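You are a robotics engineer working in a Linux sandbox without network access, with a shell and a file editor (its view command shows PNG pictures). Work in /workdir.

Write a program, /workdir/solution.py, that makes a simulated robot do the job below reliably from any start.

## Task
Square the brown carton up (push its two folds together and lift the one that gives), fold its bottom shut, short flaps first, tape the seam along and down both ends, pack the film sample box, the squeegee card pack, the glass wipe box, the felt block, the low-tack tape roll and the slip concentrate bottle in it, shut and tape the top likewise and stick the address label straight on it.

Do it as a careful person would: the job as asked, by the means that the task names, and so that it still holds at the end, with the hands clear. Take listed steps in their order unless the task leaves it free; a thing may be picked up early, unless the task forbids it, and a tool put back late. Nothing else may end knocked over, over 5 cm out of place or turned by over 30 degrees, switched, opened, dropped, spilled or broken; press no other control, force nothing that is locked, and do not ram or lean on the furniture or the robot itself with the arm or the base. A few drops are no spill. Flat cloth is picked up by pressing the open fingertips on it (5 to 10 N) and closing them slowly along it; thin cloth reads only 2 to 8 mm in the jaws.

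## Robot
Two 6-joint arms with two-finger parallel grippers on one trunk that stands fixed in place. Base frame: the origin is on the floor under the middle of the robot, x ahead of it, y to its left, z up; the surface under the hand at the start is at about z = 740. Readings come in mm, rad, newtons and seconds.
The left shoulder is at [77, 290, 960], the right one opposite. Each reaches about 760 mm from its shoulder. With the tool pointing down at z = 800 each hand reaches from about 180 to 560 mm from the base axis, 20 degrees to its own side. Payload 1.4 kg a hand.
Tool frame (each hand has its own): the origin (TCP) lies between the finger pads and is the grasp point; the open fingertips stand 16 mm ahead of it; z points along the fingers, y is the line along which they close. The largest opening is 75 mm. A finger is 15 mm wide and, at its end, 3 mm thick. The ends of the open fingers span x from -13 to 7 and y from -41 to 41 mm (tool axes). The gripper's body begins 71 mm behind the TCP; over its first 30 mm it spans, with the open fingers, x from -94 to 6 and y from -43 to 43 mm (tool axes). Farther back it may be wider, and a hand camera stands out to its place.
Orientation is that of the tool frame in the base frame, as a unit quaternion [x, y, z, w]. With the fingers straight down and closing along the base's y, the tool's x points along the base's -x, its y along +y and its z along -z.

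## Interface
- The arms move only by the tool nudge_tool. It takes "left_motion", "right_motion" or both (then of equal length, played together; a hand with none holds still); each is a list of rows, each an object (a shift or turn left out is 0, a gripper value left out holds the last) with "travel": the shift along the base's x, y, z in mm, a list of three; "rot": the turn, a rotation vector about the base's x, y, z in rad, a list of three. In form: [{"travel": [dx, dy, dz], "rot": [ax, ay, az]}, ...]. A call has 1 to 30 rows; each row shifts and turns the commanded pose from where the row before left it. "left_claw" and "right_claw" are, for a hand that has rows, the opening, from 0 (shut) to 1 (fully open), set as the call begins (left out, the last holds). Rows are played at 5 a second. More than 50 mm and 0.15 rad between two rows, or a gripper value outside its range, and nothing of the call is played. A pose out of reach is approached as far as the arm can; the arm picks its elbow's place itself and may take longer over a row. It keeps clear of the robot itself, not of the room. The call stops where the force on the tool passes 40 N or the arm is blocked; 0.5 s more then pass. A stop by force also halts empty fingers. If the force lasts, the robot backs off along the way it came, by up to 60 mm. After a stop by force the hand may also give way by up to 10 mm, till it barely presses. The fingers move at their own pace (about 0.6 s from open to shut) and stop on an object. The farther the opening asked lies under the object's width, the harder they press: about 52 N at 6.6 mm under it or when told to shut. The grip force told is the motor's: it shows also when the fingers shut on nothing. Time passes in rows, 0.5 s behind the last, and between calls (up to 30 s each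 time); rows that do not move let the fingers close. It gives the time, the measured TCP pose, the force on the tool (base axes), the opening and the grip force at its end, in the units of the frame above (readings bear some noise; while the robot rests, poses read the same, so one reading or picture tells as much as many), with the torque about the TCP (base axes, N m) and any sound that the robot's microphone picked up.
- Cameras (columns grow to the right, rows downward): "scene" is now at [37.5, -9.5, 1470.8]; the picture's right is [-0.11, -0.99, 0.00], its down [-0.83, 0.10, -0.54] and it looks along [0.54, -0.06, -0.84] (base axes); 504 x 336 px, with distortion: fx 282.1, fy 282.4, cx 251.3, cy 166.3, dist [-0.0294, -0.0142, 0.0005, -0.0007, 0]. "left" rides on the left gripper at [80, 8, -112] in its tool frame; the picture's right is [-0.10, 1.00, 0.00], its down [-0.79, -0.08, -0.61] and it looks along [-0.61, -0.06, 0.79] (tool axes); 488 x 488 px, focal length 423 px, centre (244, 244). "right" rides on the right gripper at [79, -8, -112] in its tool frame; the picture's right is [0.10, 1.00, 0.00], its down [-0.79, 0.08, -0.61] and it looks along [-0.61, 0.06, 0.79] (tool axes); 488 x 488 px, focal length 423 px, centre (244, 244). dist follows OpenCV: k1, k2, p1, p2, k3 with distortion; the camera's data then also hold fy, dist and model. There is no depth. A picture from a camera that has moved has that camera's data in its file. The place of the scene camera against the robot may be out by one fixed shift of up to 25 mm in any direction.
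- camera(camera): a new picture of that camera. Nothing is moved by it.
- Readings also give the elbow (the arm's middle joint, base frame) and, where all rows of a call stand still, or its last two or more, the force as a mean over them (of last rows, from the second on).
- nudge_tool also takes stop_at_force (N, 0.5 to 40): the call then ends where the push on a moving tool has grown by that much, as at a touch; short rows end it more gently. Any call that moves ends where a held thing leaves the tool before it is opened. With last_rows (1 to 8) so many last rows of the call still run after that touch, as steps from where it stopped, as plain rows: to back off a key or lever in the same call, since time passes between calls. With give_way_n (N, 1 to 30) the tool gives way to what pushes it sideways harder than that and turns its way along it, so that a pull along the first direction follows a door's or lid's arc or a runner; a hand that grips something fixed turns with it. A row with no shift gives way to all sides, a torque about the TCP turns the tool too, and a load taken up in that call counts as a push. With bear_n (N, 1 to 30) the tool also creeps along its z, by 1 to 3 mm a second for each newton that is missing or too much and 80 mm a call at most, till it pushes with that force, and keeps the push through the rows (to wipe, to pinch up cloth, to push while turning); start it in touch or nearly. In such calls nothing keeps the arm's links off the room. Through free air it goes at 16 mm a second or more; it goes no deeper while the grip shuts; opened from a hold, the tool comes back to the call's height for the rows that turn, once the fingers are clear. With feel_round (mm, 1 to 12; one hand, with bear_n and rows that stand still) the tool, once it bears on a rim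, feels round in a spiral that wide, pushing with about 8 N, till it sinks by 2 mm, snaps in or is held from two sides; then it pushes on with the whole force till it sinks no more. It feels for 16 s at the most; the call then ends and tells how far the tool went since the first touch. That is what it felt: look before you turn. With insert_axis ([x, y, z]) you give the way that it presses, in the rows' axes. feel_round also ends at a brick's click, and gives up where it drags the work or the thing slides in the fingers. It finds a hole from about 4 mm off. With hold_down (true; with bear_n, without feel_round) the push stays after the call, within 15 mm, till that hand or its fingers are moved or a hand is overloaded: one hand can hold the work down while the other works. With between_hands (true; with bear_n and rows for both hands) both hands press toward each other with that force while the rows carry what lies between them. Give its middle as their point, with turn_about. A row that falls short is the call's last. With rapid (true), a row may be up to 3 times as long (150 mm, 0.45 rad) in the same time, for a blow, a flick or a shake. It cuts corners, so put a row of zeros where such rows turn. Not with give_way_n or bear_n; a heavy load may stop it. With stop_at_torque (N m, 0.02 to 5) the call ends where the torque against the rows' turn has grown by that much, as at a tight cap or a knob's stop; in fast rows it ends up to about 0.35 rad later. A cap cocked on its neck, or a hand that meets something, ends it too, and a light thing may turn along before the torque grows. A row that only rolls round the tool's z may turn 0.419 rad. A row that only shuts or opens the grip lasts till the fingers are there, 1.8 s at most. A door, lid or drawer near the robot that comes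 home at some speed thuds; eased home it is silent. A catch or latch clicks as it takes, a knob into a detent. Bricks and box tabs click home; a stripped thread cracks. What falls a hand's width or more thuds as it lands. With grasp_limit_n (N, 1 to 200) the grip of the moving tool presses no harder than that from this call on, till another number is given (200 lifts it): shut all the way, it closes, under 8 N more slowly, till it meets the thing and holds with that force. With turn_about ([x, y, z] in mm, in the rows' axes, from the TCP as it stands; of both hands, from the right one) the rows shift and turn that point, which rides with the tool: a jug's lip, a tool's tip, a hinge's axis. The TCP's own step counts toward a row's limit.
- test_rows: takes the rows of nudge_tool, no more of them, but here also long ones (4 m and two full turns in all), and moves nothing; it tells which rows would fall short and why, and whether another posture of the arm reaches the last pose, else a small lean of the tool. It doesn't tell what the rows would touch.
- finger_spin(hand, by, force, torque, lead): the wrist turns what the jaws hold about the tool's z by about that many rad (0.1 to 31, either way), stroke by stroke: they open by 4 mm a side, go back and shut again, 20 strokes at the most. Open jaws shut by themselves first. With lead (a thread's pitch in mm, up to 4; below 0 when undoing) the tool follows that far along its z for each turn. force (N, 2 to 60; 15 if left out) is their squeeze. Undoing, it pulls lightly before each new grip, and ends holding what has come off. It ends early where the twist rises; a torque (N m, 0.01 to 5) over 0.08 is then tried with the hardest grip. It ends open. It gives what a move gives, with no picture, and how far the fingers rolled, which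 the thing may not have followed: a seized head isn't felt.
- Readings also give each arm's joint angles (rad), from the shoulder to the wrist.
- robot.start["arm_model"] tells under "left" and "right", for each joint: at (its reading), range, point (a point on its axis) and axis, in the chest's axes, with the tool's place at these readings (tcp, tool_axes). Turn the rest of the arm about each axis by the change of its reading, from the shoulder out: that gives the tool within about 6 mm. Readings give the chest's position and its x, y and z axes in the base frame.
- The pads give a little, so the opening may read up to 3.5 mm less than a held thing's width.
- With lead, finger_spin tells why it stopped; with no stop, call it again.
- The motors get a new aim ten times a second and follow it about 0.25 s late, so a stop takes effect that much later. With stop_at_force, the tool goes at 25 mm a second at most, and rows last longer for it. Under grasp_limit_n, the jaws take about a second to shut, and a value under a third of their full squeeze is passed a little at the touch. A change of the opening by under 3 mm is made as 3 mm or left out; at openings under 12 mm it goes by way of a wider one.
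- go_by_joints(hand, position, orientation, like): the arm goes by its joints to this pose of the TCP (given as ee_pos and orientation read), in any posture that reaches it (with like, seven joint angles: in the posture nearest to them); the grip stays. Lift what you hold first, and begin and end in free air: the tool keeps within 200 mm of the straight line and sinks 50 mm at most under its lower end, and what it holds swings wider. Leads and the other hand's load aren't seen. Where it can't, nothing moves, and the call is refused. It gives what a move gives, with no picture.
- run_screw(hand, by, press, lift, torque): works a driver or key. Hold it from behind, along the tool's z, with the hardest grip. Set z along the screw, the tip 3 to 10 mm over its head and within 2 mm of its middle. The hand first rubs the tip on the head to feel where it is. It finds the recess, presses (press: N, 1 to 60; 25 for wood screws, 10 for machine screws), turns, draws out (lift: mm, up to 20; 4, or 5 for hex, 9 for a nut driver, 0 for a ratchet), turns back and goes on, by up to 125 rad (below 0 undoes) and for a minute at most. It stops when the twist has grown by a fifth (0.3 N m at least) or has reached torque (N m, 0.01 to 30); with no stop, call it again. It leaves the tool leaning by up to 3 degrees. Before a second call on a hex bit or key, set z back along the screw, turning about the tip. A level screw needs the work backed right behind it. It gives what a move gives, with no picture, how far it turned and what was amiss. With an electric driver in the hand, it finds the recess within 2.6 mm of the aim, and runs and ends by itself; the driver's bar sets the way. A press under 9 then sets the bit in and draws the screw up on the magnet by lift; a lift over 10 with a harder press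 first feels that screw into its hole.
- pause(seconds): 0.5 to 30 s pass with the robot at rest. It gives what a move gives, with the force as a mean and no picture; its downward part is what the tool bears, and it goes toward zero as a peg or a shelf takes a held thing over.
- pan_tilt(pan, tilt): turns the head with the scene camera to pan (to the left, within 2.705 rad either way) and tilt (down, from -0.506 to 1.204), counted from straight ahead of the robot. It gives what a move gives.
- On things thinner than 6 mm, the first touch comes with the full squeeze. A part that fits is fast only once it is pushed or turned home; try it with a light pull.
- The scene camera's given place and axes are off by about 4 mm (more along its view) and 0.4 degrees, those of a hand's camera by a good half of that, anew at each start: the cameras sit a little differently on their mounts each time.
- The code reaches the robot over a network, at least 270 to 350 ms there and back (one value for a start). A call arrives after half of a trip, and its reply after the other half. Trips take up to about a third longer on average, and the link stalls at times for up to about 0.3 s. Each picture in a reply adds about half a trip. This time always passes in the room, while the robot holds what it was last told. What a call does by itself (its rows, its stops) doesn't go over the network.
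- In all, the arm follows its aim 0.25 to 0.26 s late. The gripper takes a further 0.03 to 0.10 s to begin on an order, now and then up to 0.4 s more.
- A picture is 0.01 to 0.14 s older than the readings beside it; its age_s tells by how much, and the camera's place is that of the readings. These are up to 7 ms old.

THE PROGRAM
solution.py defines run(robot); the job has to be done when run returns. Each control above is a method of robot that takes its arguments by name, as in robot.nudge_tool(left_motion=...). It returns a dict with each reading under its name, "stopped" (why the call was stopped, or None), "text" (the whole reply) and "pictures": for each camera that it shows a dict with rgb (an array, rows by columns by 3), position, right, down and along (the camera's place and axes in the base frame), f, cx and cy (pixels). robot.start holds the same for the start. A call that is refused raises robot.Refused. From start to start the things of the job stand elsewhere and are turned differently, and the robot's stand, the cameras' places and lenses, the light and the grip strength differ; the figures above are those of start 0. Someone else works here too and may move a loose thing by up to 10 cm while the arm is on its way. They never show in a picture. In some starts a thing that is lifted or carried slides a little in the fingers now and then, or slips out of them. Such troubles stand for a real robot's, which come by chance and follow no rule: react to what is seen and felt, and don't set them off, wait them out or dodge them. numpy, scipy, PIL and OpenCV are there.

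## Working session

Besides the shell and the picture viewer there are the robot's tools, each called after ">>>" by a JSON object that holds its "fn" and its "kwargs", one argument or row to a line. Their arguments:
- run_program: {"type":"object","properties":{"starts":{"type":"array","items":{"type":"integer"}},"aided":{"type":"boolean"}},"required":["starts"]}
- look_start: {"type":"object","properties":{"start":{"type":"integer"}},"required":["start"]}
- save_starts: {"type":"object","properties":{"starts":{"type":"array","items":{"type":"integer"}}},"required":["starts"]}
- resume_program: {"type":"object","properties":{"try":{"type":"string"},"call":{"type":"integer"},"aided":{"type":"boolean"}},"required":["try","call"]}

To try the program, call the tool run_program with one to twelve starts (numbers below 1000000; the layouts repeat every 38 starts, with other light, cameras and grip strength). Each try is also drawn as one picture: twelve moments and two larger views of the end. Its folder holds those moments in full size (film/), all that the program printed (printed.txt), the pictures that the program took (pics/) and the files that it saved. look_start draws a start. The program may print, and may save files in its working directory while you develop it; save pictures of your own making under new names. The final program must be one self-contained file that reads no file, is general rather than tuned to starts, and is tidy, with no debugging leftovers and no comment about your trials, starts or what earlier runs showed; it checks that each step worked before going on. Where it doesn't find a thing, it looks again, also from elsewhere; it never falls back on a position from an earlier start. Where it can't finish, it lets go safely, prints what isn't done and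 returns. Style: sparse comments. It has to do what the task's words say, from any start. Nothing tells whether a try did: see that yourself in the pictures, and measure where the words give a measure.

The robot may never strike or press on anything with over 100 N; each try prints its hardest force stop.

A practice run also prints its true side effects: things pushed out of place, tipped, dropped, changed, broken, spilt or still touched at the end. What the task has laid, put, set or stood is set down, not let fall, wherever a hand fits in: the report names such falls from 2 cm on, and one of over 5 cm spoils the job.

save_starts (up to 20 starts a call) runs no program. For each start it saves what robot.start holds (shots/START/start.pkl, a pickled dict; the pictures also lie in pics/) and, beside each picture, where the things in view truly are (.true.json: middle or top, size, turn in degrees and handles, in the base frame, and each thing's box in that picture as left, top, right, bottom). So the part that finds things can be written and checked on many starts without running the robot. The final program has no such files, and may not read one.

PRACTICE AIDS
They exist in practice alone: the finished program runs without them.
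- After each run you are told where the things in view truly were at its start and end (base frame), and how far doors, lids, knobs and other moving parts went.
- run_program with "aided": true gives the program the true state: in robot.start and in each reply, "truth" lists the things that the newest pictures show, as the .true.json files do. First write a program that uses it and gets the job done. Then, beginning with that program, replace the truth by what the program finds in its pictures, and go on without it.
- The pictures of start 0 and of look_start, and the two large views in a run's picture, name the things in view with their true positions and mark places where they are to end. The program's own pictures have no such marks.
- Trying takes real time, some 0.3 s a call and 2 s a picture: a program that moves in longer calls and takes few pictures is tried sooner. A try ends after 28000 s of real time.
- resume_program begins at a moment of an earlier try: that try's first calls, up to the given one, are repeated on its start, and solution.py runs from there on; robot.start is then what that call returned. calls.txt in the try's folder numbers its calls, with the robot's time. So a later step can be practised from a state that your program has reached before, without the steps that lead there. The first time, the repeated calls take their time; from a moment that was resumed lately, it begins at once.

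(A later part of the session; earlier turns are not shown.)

```bash
cd /workdir; wc -l src/*.py; ls exp tools ck
```

```text
   29 src/base0.py
  294 src/bot.py
   47 src/cam.py
  196 src/dev.py
  149 src/fold.py
  123 src/geom.py
  227 src/pack.py
  129 src/room.py
   43 src/shapes.py
  154 src/tape.py
   64 src/turn.py
 1455 total
ck:
15_103.4_390.9.pkl
15_103.6_391.9.pkl
15_105.3_376.1.pkl
15_108.0_395.2.pkl
15_116.5_410.0.pkl
15_125.7_207.0.pkl
15_128.9_392.9.pkl
15_152.5_389.1.pkl
15_160.6_393.7.pkl
15_162.7_424.3.pkl
15_163.5_206.4.pkl
15_174.9_394.1.pkl
15_179.9_206.0.pkl
15_215.1_208.0.pkl
15_227.2_447.2.pkl
15_25.5_424.3.pkl
15_26.2_444.6.pkl
15_263.6_447.6.pkl
15_271.8_207.4.pkl
15_273.8_456.4.pkl
15_280.0_354.4.pkl
15_327.1_416.1.pkl
15_336.3_400.0.pkl
15_348.3_399.4.pkl
15_374.6_416.8.pkl
15_377.7_206.9.pkl
15_389.8_337.0.pkl
15_39.5_450.7.pkl
15_406.0_308.7.pkl
15_410.8_328.9.pkl
15_411.1_342.9.pkl
15_417.1_328.2.pkl
15_418.8_337.7.pkl
15_433.5_206.4.pkl
15_446.8_212.9.pkl
15_452.7_206.4.pkl
15_456.2_204.7.pkl
15_456.9_204.5.pkl
15_51.9_195.3.pkl
15_533.5_407.0.pkl
15_571.9_408.3.pkl
15_59.1_450.4.pkl
15_6.5_441.1.pkl
15_607.4_378.9.pkl
15_645.9_383.5.pkl
15_70.9_507.7.pkl
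15_748.3_366.5.pkl
15_804.4_378.3.pkl
15_83.1_507.8.pkl
15_83.4_464.9.pkl
15_84.2_491.9.pkl
15_86.9_465.1.pkl
15_88.4_465.4.pkl
15_91.0_247.1.pkl
15_94.3_421.4.pkl
15_94.8_380.8.pkl
15_95.9_494.8.pkl
15_97.8_373.2.pkl

exp:
b1.py
e1.py
e2.py
e3.py
e4.py
e5.py
f1.py
f2.py
f3.py
g1.py
g2.py
g3.py
g4.py
h1.py
h2.py
h3.py
h4.py
h5.py
i1.py
i2.py
i3.py
j1.py
k1.py
s2.py
t1.py
t2.py
t3.py
t4.py
t5.py
t6.py
t7.py
t8.py
t9.py

tools:
dry.py
fitcal.py
last.sh
layouts.py
lib.py
mk.sh
mont.py
up.py
```

```bash
cd /workdir; cat src/geom.py src/cam.py src/room.py
```

```text
import itertools
import math
import re
import numpy as np
import cv2
from scipy import ndimage, optimize
from scipy.spatial.transform import Rotation

SIDES = ('left', 'right')
SIGN = {'left': 1.0, 'right': -1.0}
OTHER = {'left': 'right', 'right': 'left'}
TABLE = 740.0
EX, EY, EZ = np.eye(3)
rad, deg = math.radians, math.degrees


def vec(*a):
    return np.array(a, float)


def norm(v):
    return float(np.linalg.norm(v))


def unit(v):
    return np.asarray(v, float) / norm(v)


def wrap(a, period=2 * math.pi):
    return (a + period / 2) % period - period / 2


def rot(axis, angle):
    return Rotation.from_rotvec(unit(axis) * angle).as_matrix()


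def rotvec(R):
    return Rotation.from_matrix(R[:3, :3]).as_rotvec()


def pose(p=(0, 0, 0), R=np.eye(3)):
    T = np.eye(4)
    T[:3, :3], T[:3, 3] = R, p
    return T


def inv(T):
    return pose(-T[:3, :3].T @ T[:3, 3], T[:3, :3].T)


def apply(T, p):
    return np.asarray(p, float) @ T[:3, :3].T + T[:3, 3]


def shifted(T, d):
    return pose(T[:3, 3] + d, T[:3, :3])


def turned(T, axis, angle, about=None):
    about = T[:3, 3] if about is None else about
    R = rot(axis, angle)
    return pose(about + R @ (T[:3, 3] - about), R @ T[:3, :3])


def blend(A, B, t):
    w = rotvec(B[:3, :3] @ A[:3, :3].T)
    return pose(A[:3, 3] + t * (B[:3, 3] - A[:3, 3]), Rotation.from_rotvec(w * t).as_matrix() @ A[:3, :3])


def facing(z, x):
    """Tool axes with the fingers along z and the camera side towards x."""
    z = unit(z)
    x = unit(np.asarray(x, float) - z * np.dot(x, z))
    return np.column_stack([x, np.cross(z, x), z])


# ---------------------------------------------------------------- arm kinematics

UPPER, FORE, FORE_BEND, WRIST, TOOL = 264.0, 252.2, 0.2402, 73.9, vec(44.0, 0.0, 166.4)
LOW = vec(-2.583, -1.535, 0.035, -1.535, 0.035, -2.059)
HIGH = vec(3.019, 2.059, 3.054, 1.535, 3.106, 2.059)


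def arm_points(side, q):
    """Shoulder, elbow, the two wrist points and the tool pose for six joint angles."""
    s = SIGN[side]
    r = vec(math.cos(q[0]), -s * math.sin(q[0]), 0)
    t = np.cross(EZ, r)

    def along(a):
        return r * math.sin(a) + EZ * math.cos(a)
    shoulder = vec(60, s * 300, 960) + 20 * r
    elbow = shoulder + UPPER * along(q[1])
    wrist = elbow + FORE * along(q[1] + q[2] - FORE_BEND)
    a = q[1] + q[2] + q[3]
    palm = wrist + WRIST * along(a)
    yaw_axis = along(a - math.pi / 2)
    R = rot(yaw_axis, s * (q[4] - math.pi / 2)) @ np.column_stack([-yaw_axis, t, along(a)]) @ rot(EZ, -s * q[5])
    return shoulder, elbow, wrist, palm, pose(palm + R @ TOOL, R)


def solve_arm(side, T):
    """Joint angles for a tool pose and their least distance from a limit (negative: out of reach)."""
    s = SIGN[side]
    R = T[:3, :3]
    w = T[:3, 3] - R @ TOOL - vec(60, s * 300, 960)
    q0 = math.atan2(-s * w[1], w[0])
    r = vec(math.cos(q0), -s * math.sin(q0), 0)
    t = vec(-r[1], r[0], 0)
    z = R[:, 2]
    a = math.atan2(-(z @ r), -z[2]) + math.pi
    a = a - 2 * math.pi if a > 1.6 * math.pi else a
    q4 = math.pi / 2 + s * math.asin(np.clip(z @ t, -1, 1))
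    u, v = w @ r - 20 - WRIST * math.sin(a), w[2] - WRIST * math.cos(a)
    c = (u * u + v * v - UPPER ** 2 - FORE ** 2) / (2 * UPPER * FORE)
    bend = math.acos(np.clip(c, -1, 1))
    q1 = math.atan2(u, v) - math.atan2(FORE * math.sin(bend), UPPER + FORE * math.cos(bend))
    q2 = bend + FORE_BEND
    x0 = r * math.cos(a) - EZ * math.sin(a)
    q5 = -s * math.atan2(-(R[:, 1] @ x0), R[:, 0] @ x0)
    q = vec(q0, q1, q2, a - q1 - q2, q4, q5)
    margin = min((q - LOW).min(), (HIGH - q).min(), bend - 0.15 if c < 1 else 0.85 - c)
    return q, float(margin)


# ---------------------------------------------------------------- pictures

class View:
    """A picture with its camera's lens and pose (x right, y down, z along)."""

    def __init__(self, picture):
        self.rgb = np.asarray(picture['rgb'], np.float32)
        x, z = unit(picture['right']), unit(picture['along'])
        x = unit(x - z * (x @ z))
        self.pose = pose(picture['position'], np.column_stack([x, np.cross(z, x), z]))
        self.focal = vec(picture['f'], picture.get('fy', picture['f']))
        self.centre = vec(picture['cx'], picture['cy'])
        self.dist = np.asarray(picture.get('dist', np.zeros(5)), float)
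        self.size = vec(self.rgb.shape[1], self.rgb.shape[0])

    def bend(self, u):
        k1, k2, p1, p2, k3 = self.dist
        x, y = u[..., 0], u[..., 1]
        r = np.minimum(x * x + y * y, 2.0)
        return np.stack([x * k + 2 * p1 * x * y + p2 * (r + 2 * x * x), y * k + p1 * (r + 2 * y * y) + 2 * p2 * x * y], -1)

    def project(self, points, camera=None):
        c = apply(inv(self.pose if camera is None else camera), points)
        return self.bend(c[..., :2] / np.maximum(c[..., 2:], 1.0)) * self.focal + self.centre

    def rays(self, pixels):
        d = (np.asarray(pixels, float) - self.centre) / self.focal
        u = d.copy()
        for _ in range(8):
            u += d - self.bend(u)
        return np.concatenate([u, np.ones_like(u[..., :1])], -1) @ self.pose[:3, :3].T

    def on_level(self, pixels, z):
        d = self.rays(pixels)
        return self.pose[:3, 3] + d * ((z - self.pose[2, 3]) / d[..., 2:])

    def inside(self, pixels, border=2):
        return ((pixels >= border) & (pixels <= self.size - 1 - border)).all(-1)


def sample(image, pixels):
    m = np.asarray(pixels, np.float32).reshape(-1, 1, 2)
    out = [cv2.remap(image, m[i:i + 30000], None, cv2.INTER_LINEAR, borderMode=cv2.BORDER_REPLICATE) for i in range(0, len(m), 30000)]
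    return np.concatenate(out).reshape(np.shape(pixels)[:-1] + image.shape[2:])


# ---------------------------------------------------------------- keeping clear

BODY = [(pose((-30, 0, 700)), vec(200, 410, 170)), (pose((0, 0, 1200)), vec(45, 45, 400))]
REACH = vec(450, 450, 350, 220, 190, 110)


def block(T, low, high):
    """A solid box given by two corners in the frame T."""
    low, high = np.asarray(low, float), np.asarray(high, float)
    return T @ pose((low + high) / 2), abs(high - low) / 2


def beads(solids, size):
    """Balls that fill the solids: rows of x, y, z, radius."""
    out = []
    for T, half in solids:
        n = np.maximum(1, np.round(2 * half / size)).astype(int)
        cells = np.stack(np.meshgrid(*[(2 * np.arange(k) + 1) / k - 1 for k in n]), -1).reshape(-1, 3) * half
        out += [np.c_[apply(T, cells), np.full(len(cells), 0.8 * norm(half / n))]]
    return np.concatenate(out)


def hand_balls(side, opening, fingers=True):
    w, c = opening / 2, 8 * SIGN[side]
    balls = [(-44, 0, -135, 32), (-44, 0, -105, 33), (5, c, -122, 11), (30, c, -120, 11), (55, c, -118, 11), (86, c, -118, 19)]
    for s in (-1, 1):
        balls += [(x, 24 * s, -72, 25) for x in (-72, -44, -16)] + [(x, s * (w + 12), -52, 17) for x in (-72, -40, -8)]
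        balls += [(-8, s * (w + 6), -27, 15), (-32, s * (w + 4), -31, 11), (-6, s * (w + 1), -6, 10), (0, s * w, 10, 6)] * fingers
    return np.array(balls, float)


def arm_balls(side, Q, tool):
    """Centres and radii of the balls that stand for an arm, for many postures at once."""
    s = SIGN[side]
    q = np.atleast_2d(Q).T[..., None]
    r = np.cos(q[0]) * EX - s * np.sin(q[0]) * EY
    t = s * np.sin(q[0]) * EX + np.cos(q[0]) * EY

    def along(a):
        return r * np.sin(a) + EZ * np.cos(a)
    shoulder = vec(60, s * 300, 960) + 20 * r
    elbow = shoulder + UPPER * along(q[1])
    knee = elbow + 60 * along(q[1] + q[2] - math.pi / 2)
    wrist = elbow + FORE * along(q[1] + q[2] - FORE_BEND)
    a, yaw, roll = q[1] + q[2] + q[3], s * (q[4] - math.pi / 2), -s * q[5]
    link, back = along(a), along(a - math.pi / 2)
    palm = wrist + WRIST * link
    across, z = t * np.cos(yaw) - link * np.sin(yaw), link * np.cos(yaw) + t * np.sin(yaw)
    axes = np.stack([across * np.sin(roll) - back * np.cos(roll), across * np.cos(roll) + back * np.sin(roll), z], 1)
    links = [(shoulder + (elbow - shoulder) * k, 42) for k in (0.5, 0.75)] + [(elbow, 48), (knee, 42)]
    links += [(knee + (wrist - knee) * k, 33) for k in (0.2, 0.4, 0.6, 0.8, 1)]
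    links += [((wrist + palm) / 2, 33), (palm, 35), (palm + 45 * back, 32), (palm + 72 * back, 33)]
    centres = np.concatenate([np.stack([p for p, _ in links], 1), palm[:, None] + (tool[:, :3] + TOOL) @ axes], 1)
    return centres, np.r_[[k for _, k in links], tool[:, 3]]


def distances(points, solids):
    """Distance of each point from the nearest solid (negative inside)."""
    best = np.full(points.shape[:-1], 1e3)
    for T, half in solids:
        d = abs((points - T[:3, 3]) @ T[:3, :3]) - half
        best = np.minimum(best, np.sqrt((np.maximum(d, 0) ** 2).sum(-1)) + np.minimum(d.max(-1), 0))
    return best


def ball_gaps(first, second):
    (a, ra), (b, rb) = first, second
    d = (a * a).sum(-1)[:, :, None] + (b * b).sum(-1)[:, None] - 2 * a @ b.transpose(0, 2, 1)
    return (np.sqrt(np.maximum(d, 0)) - ra[:, None] - rb).min((1, 2))


def line(a, b, step=18.0):
    return np.linspace(a, b, 2 + int(norm((b - a) * REACH) / step))


def find_way(start, goal, free):
    """Joint-space corners of a path from start to goal on which free() holds, or None."""
    def joins(a, b):
        return free(line(a, b)).all()
    if joins(start, goal):
        return [start, goal]
    rng = np.random.default_rng(1)
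    trees = [([start], [-1]), ([goal], [-1])]

    def grow(tree, target):
        nodes, parents = tree
        k = int(np.argmin((((np.array(nodes) - target) * REACH) ** 2).sum(1)))
        steps = line(nodes[k], target)[:40]
        good = int(np.argmin(np.r_[free(steps), False])) - 1
        if good < 1:
            return False
        for i in [*range(6, good, 6), good]:
            nodes.append(steps[i])
            parents.append(k)
            k = len(nodes) - 1
        return np.allclose(nodes[-1], target)

    def branch(tree):
        k, out = len(tree[0]) - 1, []
        while k >= 0:
            out.append(tree[0][k])
            k = tree[1][k]
        return out
    for n in range(900):
        spread = 0.3 + n / 400
        target = start + (goal - start) * rng.random() + rng.normal(size=6) * spread
        size = len(trees[n % 2][0])
        grow(trees[n % 2], np.clip(target, LOW + 0.1, HIGH - 0.1))
        if len(trees[n % 2][0]) > size and grow(trees[1 - n % 2], trees[n % 2][0][-1]):
            path = branch(trees[0])[::-1] + branch(trees[1])[1:]
            break
    else:
        return None
    for _ in range(60):
        if len(path) < 3:
            break
        i, j = sorted(rng.choice(len(path) - 1, 2, replace=False))
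        a, b = (path[k] + (path[k + 1] - path[k]) * rng.random() for k in (i, j))
        if joins(a, b):
            path = path[:i + 1] + [a, b] + path[j + 1:]
    k = 0
    while k + 2 < len(path):
        if joins(path[k], path[k + 2]):
            del path[k + 1]
        else:
            k += 1
    return path
```

```bash
cd /workdir; cat src/bot.py src/shapes.py
```

```text
# ---------------------------------------------------------------- motion

class Trouble(Exception):
    pass


TIP = vec(0, 0, 16)
STIFFNESS = vec(80, 80, 80, 10, 10, 10)
LAG = np.radians([0.25, 0.6, 0.55, 0.35, 0.5, 0.4])
PLAY = np.radians([0.16, 0.04, 0.02, 0.04, 0.04, 0.05])
FLEX = np.radians([0.0, -0.04, -0.06, -0.5, -0.3, -0.1])
SKEW_SPREAD = np.r_[np.radians([1.5, 1.5, 1.5, 2.5, 2.5, 2.5]), np.radians([0.04, 0.08, 0.3, 0.3]),
                    4, 4, 4, np.radians([0.5] * 3), 2, 2, 2, np.radians([0.25] * 3)]


def small(x):
    return pose(x[:3], Rotation.from_rotvec(x[3:6]).as_matrix())


def twist(T):
    return np.r_[T[:3, 3], rotvec(T)]


def joint_axes(side, q):
    s = SIGN[side]
    shoulder, elbow, wrist, palm, T = arm_points(side, q)
    t = vec(s * math.sin(q[0]), math.cos(q[0]), 0)
    axes = np.array([-s * EZ, t, t, t, s * unit(np.cross(palm - wrist, t)), -s * T[:3, 2]])
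    return np.array([vec(60, s * 300, 960), shoulder, elbow, wrist, palm, palm]), axes, T


def torques(side, q, point, force):
    """Joint torques (N m) made by a force at a point."""
    origins, axes, _ = joint_axes(side, q)
    return (np.cross(point - origins, force) * axes).sum(1) / 1000


def own_weight(side, q):
    shoulder, elbow, wrist, palm, T = arm_points(side, q)
    origins, axes, _ = joint_axes(side, q)
    total = np.zeros(6)
    for count, mass, point in ((2, 1.2, (shoulder + elbow) / 2), (3, 1.0, (elbow + wrist) / 2), (4, 0.45, wrist),
                               (5, 0.4, palm), (6, 0.7, apply(T, (-38, 0, -95)))):
        total[:count] += (np.cross(point - origins, -9.81e-3 * mass * EZ) * axes).sum(1)[:count]
    return total


class Arm:
    """One arm: what it was told, and how its true pose differs from its readings."""

    def __init__(self, side, reading):
        self.side = side
        self.skew = np.zeros(len(SKEW_SPREAD))
        self.sent = reading
        self.way = np.zeros(6)
        self.trim = np.zeros(6)
        self.load = (0.0, np.zeros(3))
        self.press, self.contact = np.zeros(3), TIP
        self.opening, self.holds = 75.0, np.zeros((0, 4))
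        self.aim = self.true(reading)

    def balls(self, Q, opening=None, fingers=True):
        hand = hand_balls(self.side, self.opening if opening is None else opening, fingers)
        return arm_balls(self.side, Q, np.r_[hand, self.holds])

    def carried(self, q):
        """Joint torques from the thing in the hand and from the push that is asked for."""
        weight, centre = self.load
        if not weight and not self.press.any():
            return np.zeros(6)
        T = arm_points(self.side, q)[4]
        return torques(self.side, q, apply(T, centre), -weight * EZ) + torques(self.side, q, apply(T, self.contact), -self.press)

    def bent(self, q, skew, way):
        flex = FLEX + np.r_[0, skew[6:10], 0]
        return skew[:6] - flex * (own_weight(self.side, q) + self.carried(q)) - PLAY * way

    def mount(self, skew):
        foot = pose((60, SIGN[self.side] * 300, 960))
        return foot @ small(skew[10:16]) @ inv(foot)

    def true(self, reading, skew=None, way=None):
        skew, way = self.skew if skew is None else skew, self.way if way is None else way
        q = solve_arm(self.side, reading)[0]
        bent = arm_points(self.side, q + self.bent(q, skew, way))[4]
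        return self.mount(skew) @ bent @ inv(arm_points(self.side, q)[4]) @ reading

    def joints(self, T):
        """Motor angles that bring the tool truly to T, and their distance from the limits."""
        q, margin = solve_arm(self.side, inv(self.mount(self.skew)) @ T)
        reach = min(q[2] - FORE_BEND - 0.15, margin if q[2] <= FORE_BEND + 1e-6 else 9)
        q = q - self.bent(q, self.skew, self.way)
        return q, float(min((q - LOW).min(), (HIGH - q).min(), reach))

    def reached(self, q):
        return self.true(arm_points(self.side, q)[4])

    def order(self, T, press):
        """The pose to command next, with friction and load allowed for."""
        step = self.joints(T)[0] - self.joints(self.aim)[0]
        self.way = np.clip(self.way + step / rad(0.15), -1, 1)
        self.trim = self.trim * np.exp(-abs(step) / 0.12)
        self.aim, self.press = T, press
        q = self.joints(T)[0]
        q = q + LAG * self.way + self.trim - self.carried(q) / STIFFNESS
        self.sent = arm_points(self.side, np.clip(q, LOW + 0.012, HIGH - 0.012))[4]
        return self.sent


class Bot:
    """Both arms, moved in true base coordinates."""

    def __init__(self, robot):
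        self.robot = robot
        self.last = robot.start
        self.arm = {h: Arm(h, self.reading(h)) for h in SIDES}
        self.solids = {}
        self.heard = ''

    def reading(self, h):
        return pose(self.last[h + '_ee_pos'], Rotation.from_quat(self.last[h + '_orientation']).as_matrix())

    def at(self, h):
        return self.arm[h].true(self.reading(h))

    def aim(self, h):
        return self.arm[h].aim

    def width(self, h):
        return self.last[h + '_width']

    def error(self, h):
        return self.at(h)[:3, 3] - self.aim(h)[:3, 3]

    def push(self, h):
        """The outer force on the tool, from how far the joints stand off their aims."""
        arm = self.arm[h]
        q = solve_arm(h, self.reading(h))[0]
        off = (q - solve_arm(h, arm.sent)[0] + LAG * arm.way) * STIFFNESS - arm.carried(q)
        point = apply(self.at(h), arm.contact)
        J = np.column_stack([torques(h, q, point, e) for e in np.eye(3)])
        noise = LAG * STIFFNESS
        return np.linalg.lstsq(J / noise[:, None], off / noise, rcond=None)[0] - arm.press

    def move(self, left=None, right=None, speed=180.0, spin=0.6, claw=None, rest=0, press=None, least=1, **options):
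        """Play lists of poses, both hands in step; returns why it stopped early, or None."""
        paths = {h: [p] if isinstance(p, np.ndarray) else list(p) for h, p in zip(SIDES, (left, right)) if p is not None}
        for h in [*(claw or {}), *(press or {})]:
            paths.setdefault(h, [self.aim(h)])
        tracks = {h: [self.aim(h)] for h in paths}
        for k in range(max(len(p) for p in paths.values())):
            ends = {h: (tracks[h][-1], p[min(k, len(p) - 1)]) for h, p in paths.items()}
            n = max(max(norm(b[:3, 3] - a[:3, 3]) / speed, norm(rotvec(b @ inv(a))) / spin) for a, b in ends.values())
            n = max(1, math.ceil(5 * n - 1e-6), least)
            for h, (a, b) in ends.items():
                tracks[h] += [blend(a, b, (i + 1) / n) for i in range(n)]
        for h, t in tracks.items():
            t += [t[-1]] * rest
            worst = min((self.arm[h].joints(T) for T in t), key=lambda a: a[1])
            if worst[1] < -0.01: print('  !! margin', h, round(worst[1], 2), [round(float(a), 2) for a in worst[0]]) #DEV
        count = len(next(iter(tracks.values()))) - 1
        chunk = math.ceil(count / math.ceil(count / 26))
        ramp = np.minimum(np.arange(count + 1) / (count - rest), 1)[:, None]
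        for h in tracks:
            now = self.arm[h].press
            tracks[h] = list(zip(tracks[h], now + ramp * (np.asarray((press or {}).get(h, now)) - now)))
        for i in range(0, count, chunk):
            stop = self.play({h: t[i:i + chunk + 1] for h, t in tracks.items()}, claw or {}, options)
            if stop:
                return stop
        return None

    def play(self, tracks, claw, options):
        orders = {h: [self.arm[h].sent] + [self.arm[h].order(*step) for step in t[1:]] for h, t in tracks.items()}
        while len(next(iter(orders.values()))) > 1:
            fine = {h: o[:1] for h, o in orders.items()}
            for k in range(len(next(iter(orders.values()))) - 1):
                n = max(max(norm(o[k + 1][:3, 3] - o[k][:3, 3]) / 49.5, norm(rotvec(o[k + 1] @ inv(o[k]))) / 0.149) for o in orders.values())
                n = max(1, math.ceil(n))
                for h, o in orders.items():
                    fine[h] += [blend(o[k], o[k + 1], (i + 1) / n) for i in range(n)]
            call = {h + '_motion': [{'travel': (B[:3, 3] - A[:3, 3]).tolist(), 'rot': rotvec(B @ inv(A)).tolist()}
                                    for A, B in zip(o[:30], o[1:31])] for h, o in fine.items()}
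            call.update({h + '_claw': float(np.clip(w / 75.0, 0, 1)) for h, w in claw.items()})
            self.last = self.robot.nudge_tool(**call, **options)
            for h, w in claw.items():
                self.arm[h].opening = max(w, min(self.width(h), self.arm[h].opening))
            self.heard += ' '.join(re.findall(r'heard: ([^\n]*)', self.last['text']))
            self.log(tracks) #DEV
            stop = self.last['stopped'] or ('out of reach' if 'out of reach' in self.last['text'] else None)
            if not stop:
                orders = {h: o[30:] for h, o in fine.items()}
            elif 'left the tool' in stop and not any(self.arm[h].load[0] for h in tracks):
                row = int(re.search(r'row (\d+)', stop)[1])
                orders = {h: [self.reading(h)] + o[min(row, len(o) - 1):] for h, o in fine.items()}
            else:
                for h in tracks:
                    self.resync(h)
                return stop
        return None

    def pause(self, seconds):
        self.last = self.robot.pause(seconds=seconds)

    def resync(self, h):
        arm = self.arm[h]
        arm.sent, arm.way, arm.trim, arm.press = self.reading(h), np.zeros(6), np.zeros(6), np.zeros(3)
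        arm.aim = self.at(h)

    def settle(self, *hands, within=1.5, tries=3):
        """In free air: trim the orders till the hands are where they were sent."""
        for _ in range(tries):
            off = [h for h in hands if norm(self.error(h)) > within]
            if not off:
                break
            for h in off:
                arm = self.arm[h]
                arm.trim = np.clip(arm.trim + 0.8 * (arm.joints(arm.aim)[0] - solve_arm(h, self.reading(h))[0]), -0.15, 0.15)
            self.move(**{h: self.aim(h) for h in off})

    def posture(self, h, T=None):
        return solve_arm(h, self.aim(h) if T is None else T)[0]

    def gaps(self, h, Q, skip=(), other=None, opening=None, instead=None):
        """Least distance of an arm from the room and from the other arm, for each posture."""
        mine = centres, radii = self.arm[h].balls(Q, opening, 'fingers' not in skip)
        solids = [s for name, group in {**self.solids, **(instead or {})}.items() if name not in skip for s in group]
        gap = (distances(centres, solids) - radii).min(1)
        gap = np.minimum(gap, (distances(centres[:, 2:], BODY) - radii[2:]).min(1) - 5)
        gap = np.minimum(gap, ball_gaps((centres[:, :2], radii[:2]), (centres[:, 9:], radii[9:])))
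        if 'table' not in skip:
            gap = np.minimum(gap, (centres[..., 2] - radii).min(1) - TABLE)
        if 'arm' not in skip:
            gap = np.minimum(gap, ball_gaps(mine, self.arm[OTHER[h]].balls(self.posture(OTHER[h]) if other is None else other)) - 5)
        return gap

    def merit(self, h, poses, enough=25.0, **how):
        """How well an arm can take these poses, in mm of clearance; negative where it cannot."""
        solved = [self.arm[h].joints(T) for T in poses]
        slack = min(m for _, m in solved) - 0.03
        if slack < 0:
            return 100 * slack - 100
        return min(float(self.gaps(h, np.array([self.posture(h, T) for T in poses]), **how).min()), 200 * slack, enough)

    def travel(self, left=None, right=None, claw=None, clear=28.0, speed=240.0):
        """Go to poses through free air, round whatever is known to stand in the way."""
        goals = {h: T for h, T in zip(SIDES, (left, right)) if T is not None}
        claw = claw or {}
        ends = {h: (self.posture(h), self.posture(h, T)) for h, T in goals.items()}

        def test(h, other=None):
            opening = max(self.arm[h].opening, claw.get(h, 0))
            (a, b), need = ends[h], self.gaps(h, np.array(ends[h]), other=other, opening=opening) - 1
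            limit = min(0.12, *[(np.minimum(q - LOW, HIGH - q)).min() - 1e-3 for q in ends[h]])

            def free(Q):
                ramp = np.minimum(*[k + 0.2 * np.linalg.norm((Q - q) * REACH, axis=1) for k, q in zip(need, (a, b))])
                inside = (np.minimum(Q - LOW, HIGH - Q).min(1) > limit) & (Q[:, 2] > min(0.5, a[2], b[2]) - 1e-3)
                return inside & (self.gaps(h, Q, other=other, opening=opening) > np.minimum(clear, ramp))
            return free
        for order in [list(goals), list(goals)[::-1]][:len(goals)]:
            ways, other = {}, None
            for h in order:
                blocked = self.gaps(h, ends[h][1], skip=[*self.solids, 'table'], other=other)[0] < -3
                ways[h] = None if blocked else find_way(*ends[h], test(h, other))
                other = ends[h][1]
            if all(ways.values()):
                break
        else:
            raise Trouble('no free way for the %s arm' % ' and '.join(goals))
        paths = {h: self.rows_along(h, ways[h], goals[h], speed) for h in order}
        if len(paths) == 2:
            n = max(map(len, paths.values()))
            both = {h: p + p[-1:] * (n - len(p)) for h, p in paths.items()}
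            gaps = ball_gaps(*[self.arm[h].balls(np.array([self.posture(h, T) for T in p])) for h, p in both.items()])
            if gaps.min() > min(50.0, gaps[0] - 1, gaps[-1] - 1):
                return self.move(**both, claw=claw, speed=245, spin=0.745)
        for h, path in paths.items():
            stop = self.move(**{h: path}, claw={k: w for k, w in claw.items() if k == h}, speed=245, spin=0.745)
            if stop:
                return stop
        return None

    def rows_along(self, h, way, goal, speed):
        """Poses a row apart along a joint-space path, easing off at its corners."""
        poses = []
        for a, b in zip(way, way[1:]):
            Ts = [arm_points(h, q)[4] for q in np.linspace(a, b, 9)]
            n = 8 * max(max(norm(B[:3, 3] - A[:3, 3]), 300 * norm(rotvec(B @ inv(A)))) for A, B in zip(Ts, Ts[1:])) / (0.17 * speed)
            steps = np.linspace(0, 1, math.ceil(n + 1e-6) + 1)[1:]
            poses += [arm_points(h, a + (b - a) * t)[4] for t in steps]
        return poses[:-1] + [goal]


# ---------------------------------------------------------------- the things

LENGTH, WIDTH, FLAP, BOARD = 220.0, 150.0, 75.5, 3.5
RIM = {'front': 50.5, 'back': 50.5, 'left': 46.8, 'right': 46.8}
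END = {'top': 1.0, 'bottom': -1.0}
SHORT, LONG = ('left', 'right'), ('front', 'back')


def wall_frames(B, shear):
    """For each wall its inner face's frame (x along it, y outward, z to the top) and its length."""
    across = vec(-math.cos(shear), math.sin(shear), 0)
    out = {}
    for name, middle, along, size in (('front', across * WIDTH / 2, EX, LENGTH), ('back', -across * WIDTH / 2, -EX, LENGTH),
                                      ('left', -EX * LENGTH / 2, across, WIDTH), ('right', EX * LENGTH / 2, -across, WIDTH)):
        out[name] = B @ pose(middle, np.column_stack([along, np.cross(EZ, along), EZ])), size
    return out


def flap_frame(W, wall, end, angle):
    """A flap's frame at its crease: y outward, z to its free edge."""
    return W @ pose((0, 0, END[end] * RIM[wall]), rot(EY, 0 if end == 'top' else math.pi) @ rot(EX, angle))


class Carton:
    """Where the carton is (x to its right wall, z to its top), how square, and how its flaps stand."""

    def __init__(self, B, shear):
        self.pose, self.shear = B, shear
        self.flaps = {(wall, end): 0.0 for wall in RIM for end in END}

    def crease(self, wall, end, angle=0.0):
        return flap_frame(wall_frames(self.pose, self.shear)[wall][0], wall, end, angle)

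    def flap(self, wall, end):
        half = (LENGTH if wall in LONG else WIDTH) / 2
        return block(self.crease(wall, end, self.flaps[wall, end]), (-half, 0, 0), (half, BOARD, FLAP))

    def solids(self, but=()):
        walls = [block(W, (-size / 2, 0, -RIM[wall]), (size / 2, BOARD, RIM[wall]))
                 for wall, (W, size) in wall_frames(self.pose, self.shear).items()]
        return walls + [self.flap(*key) for key in self.flaps if key not in but]
```

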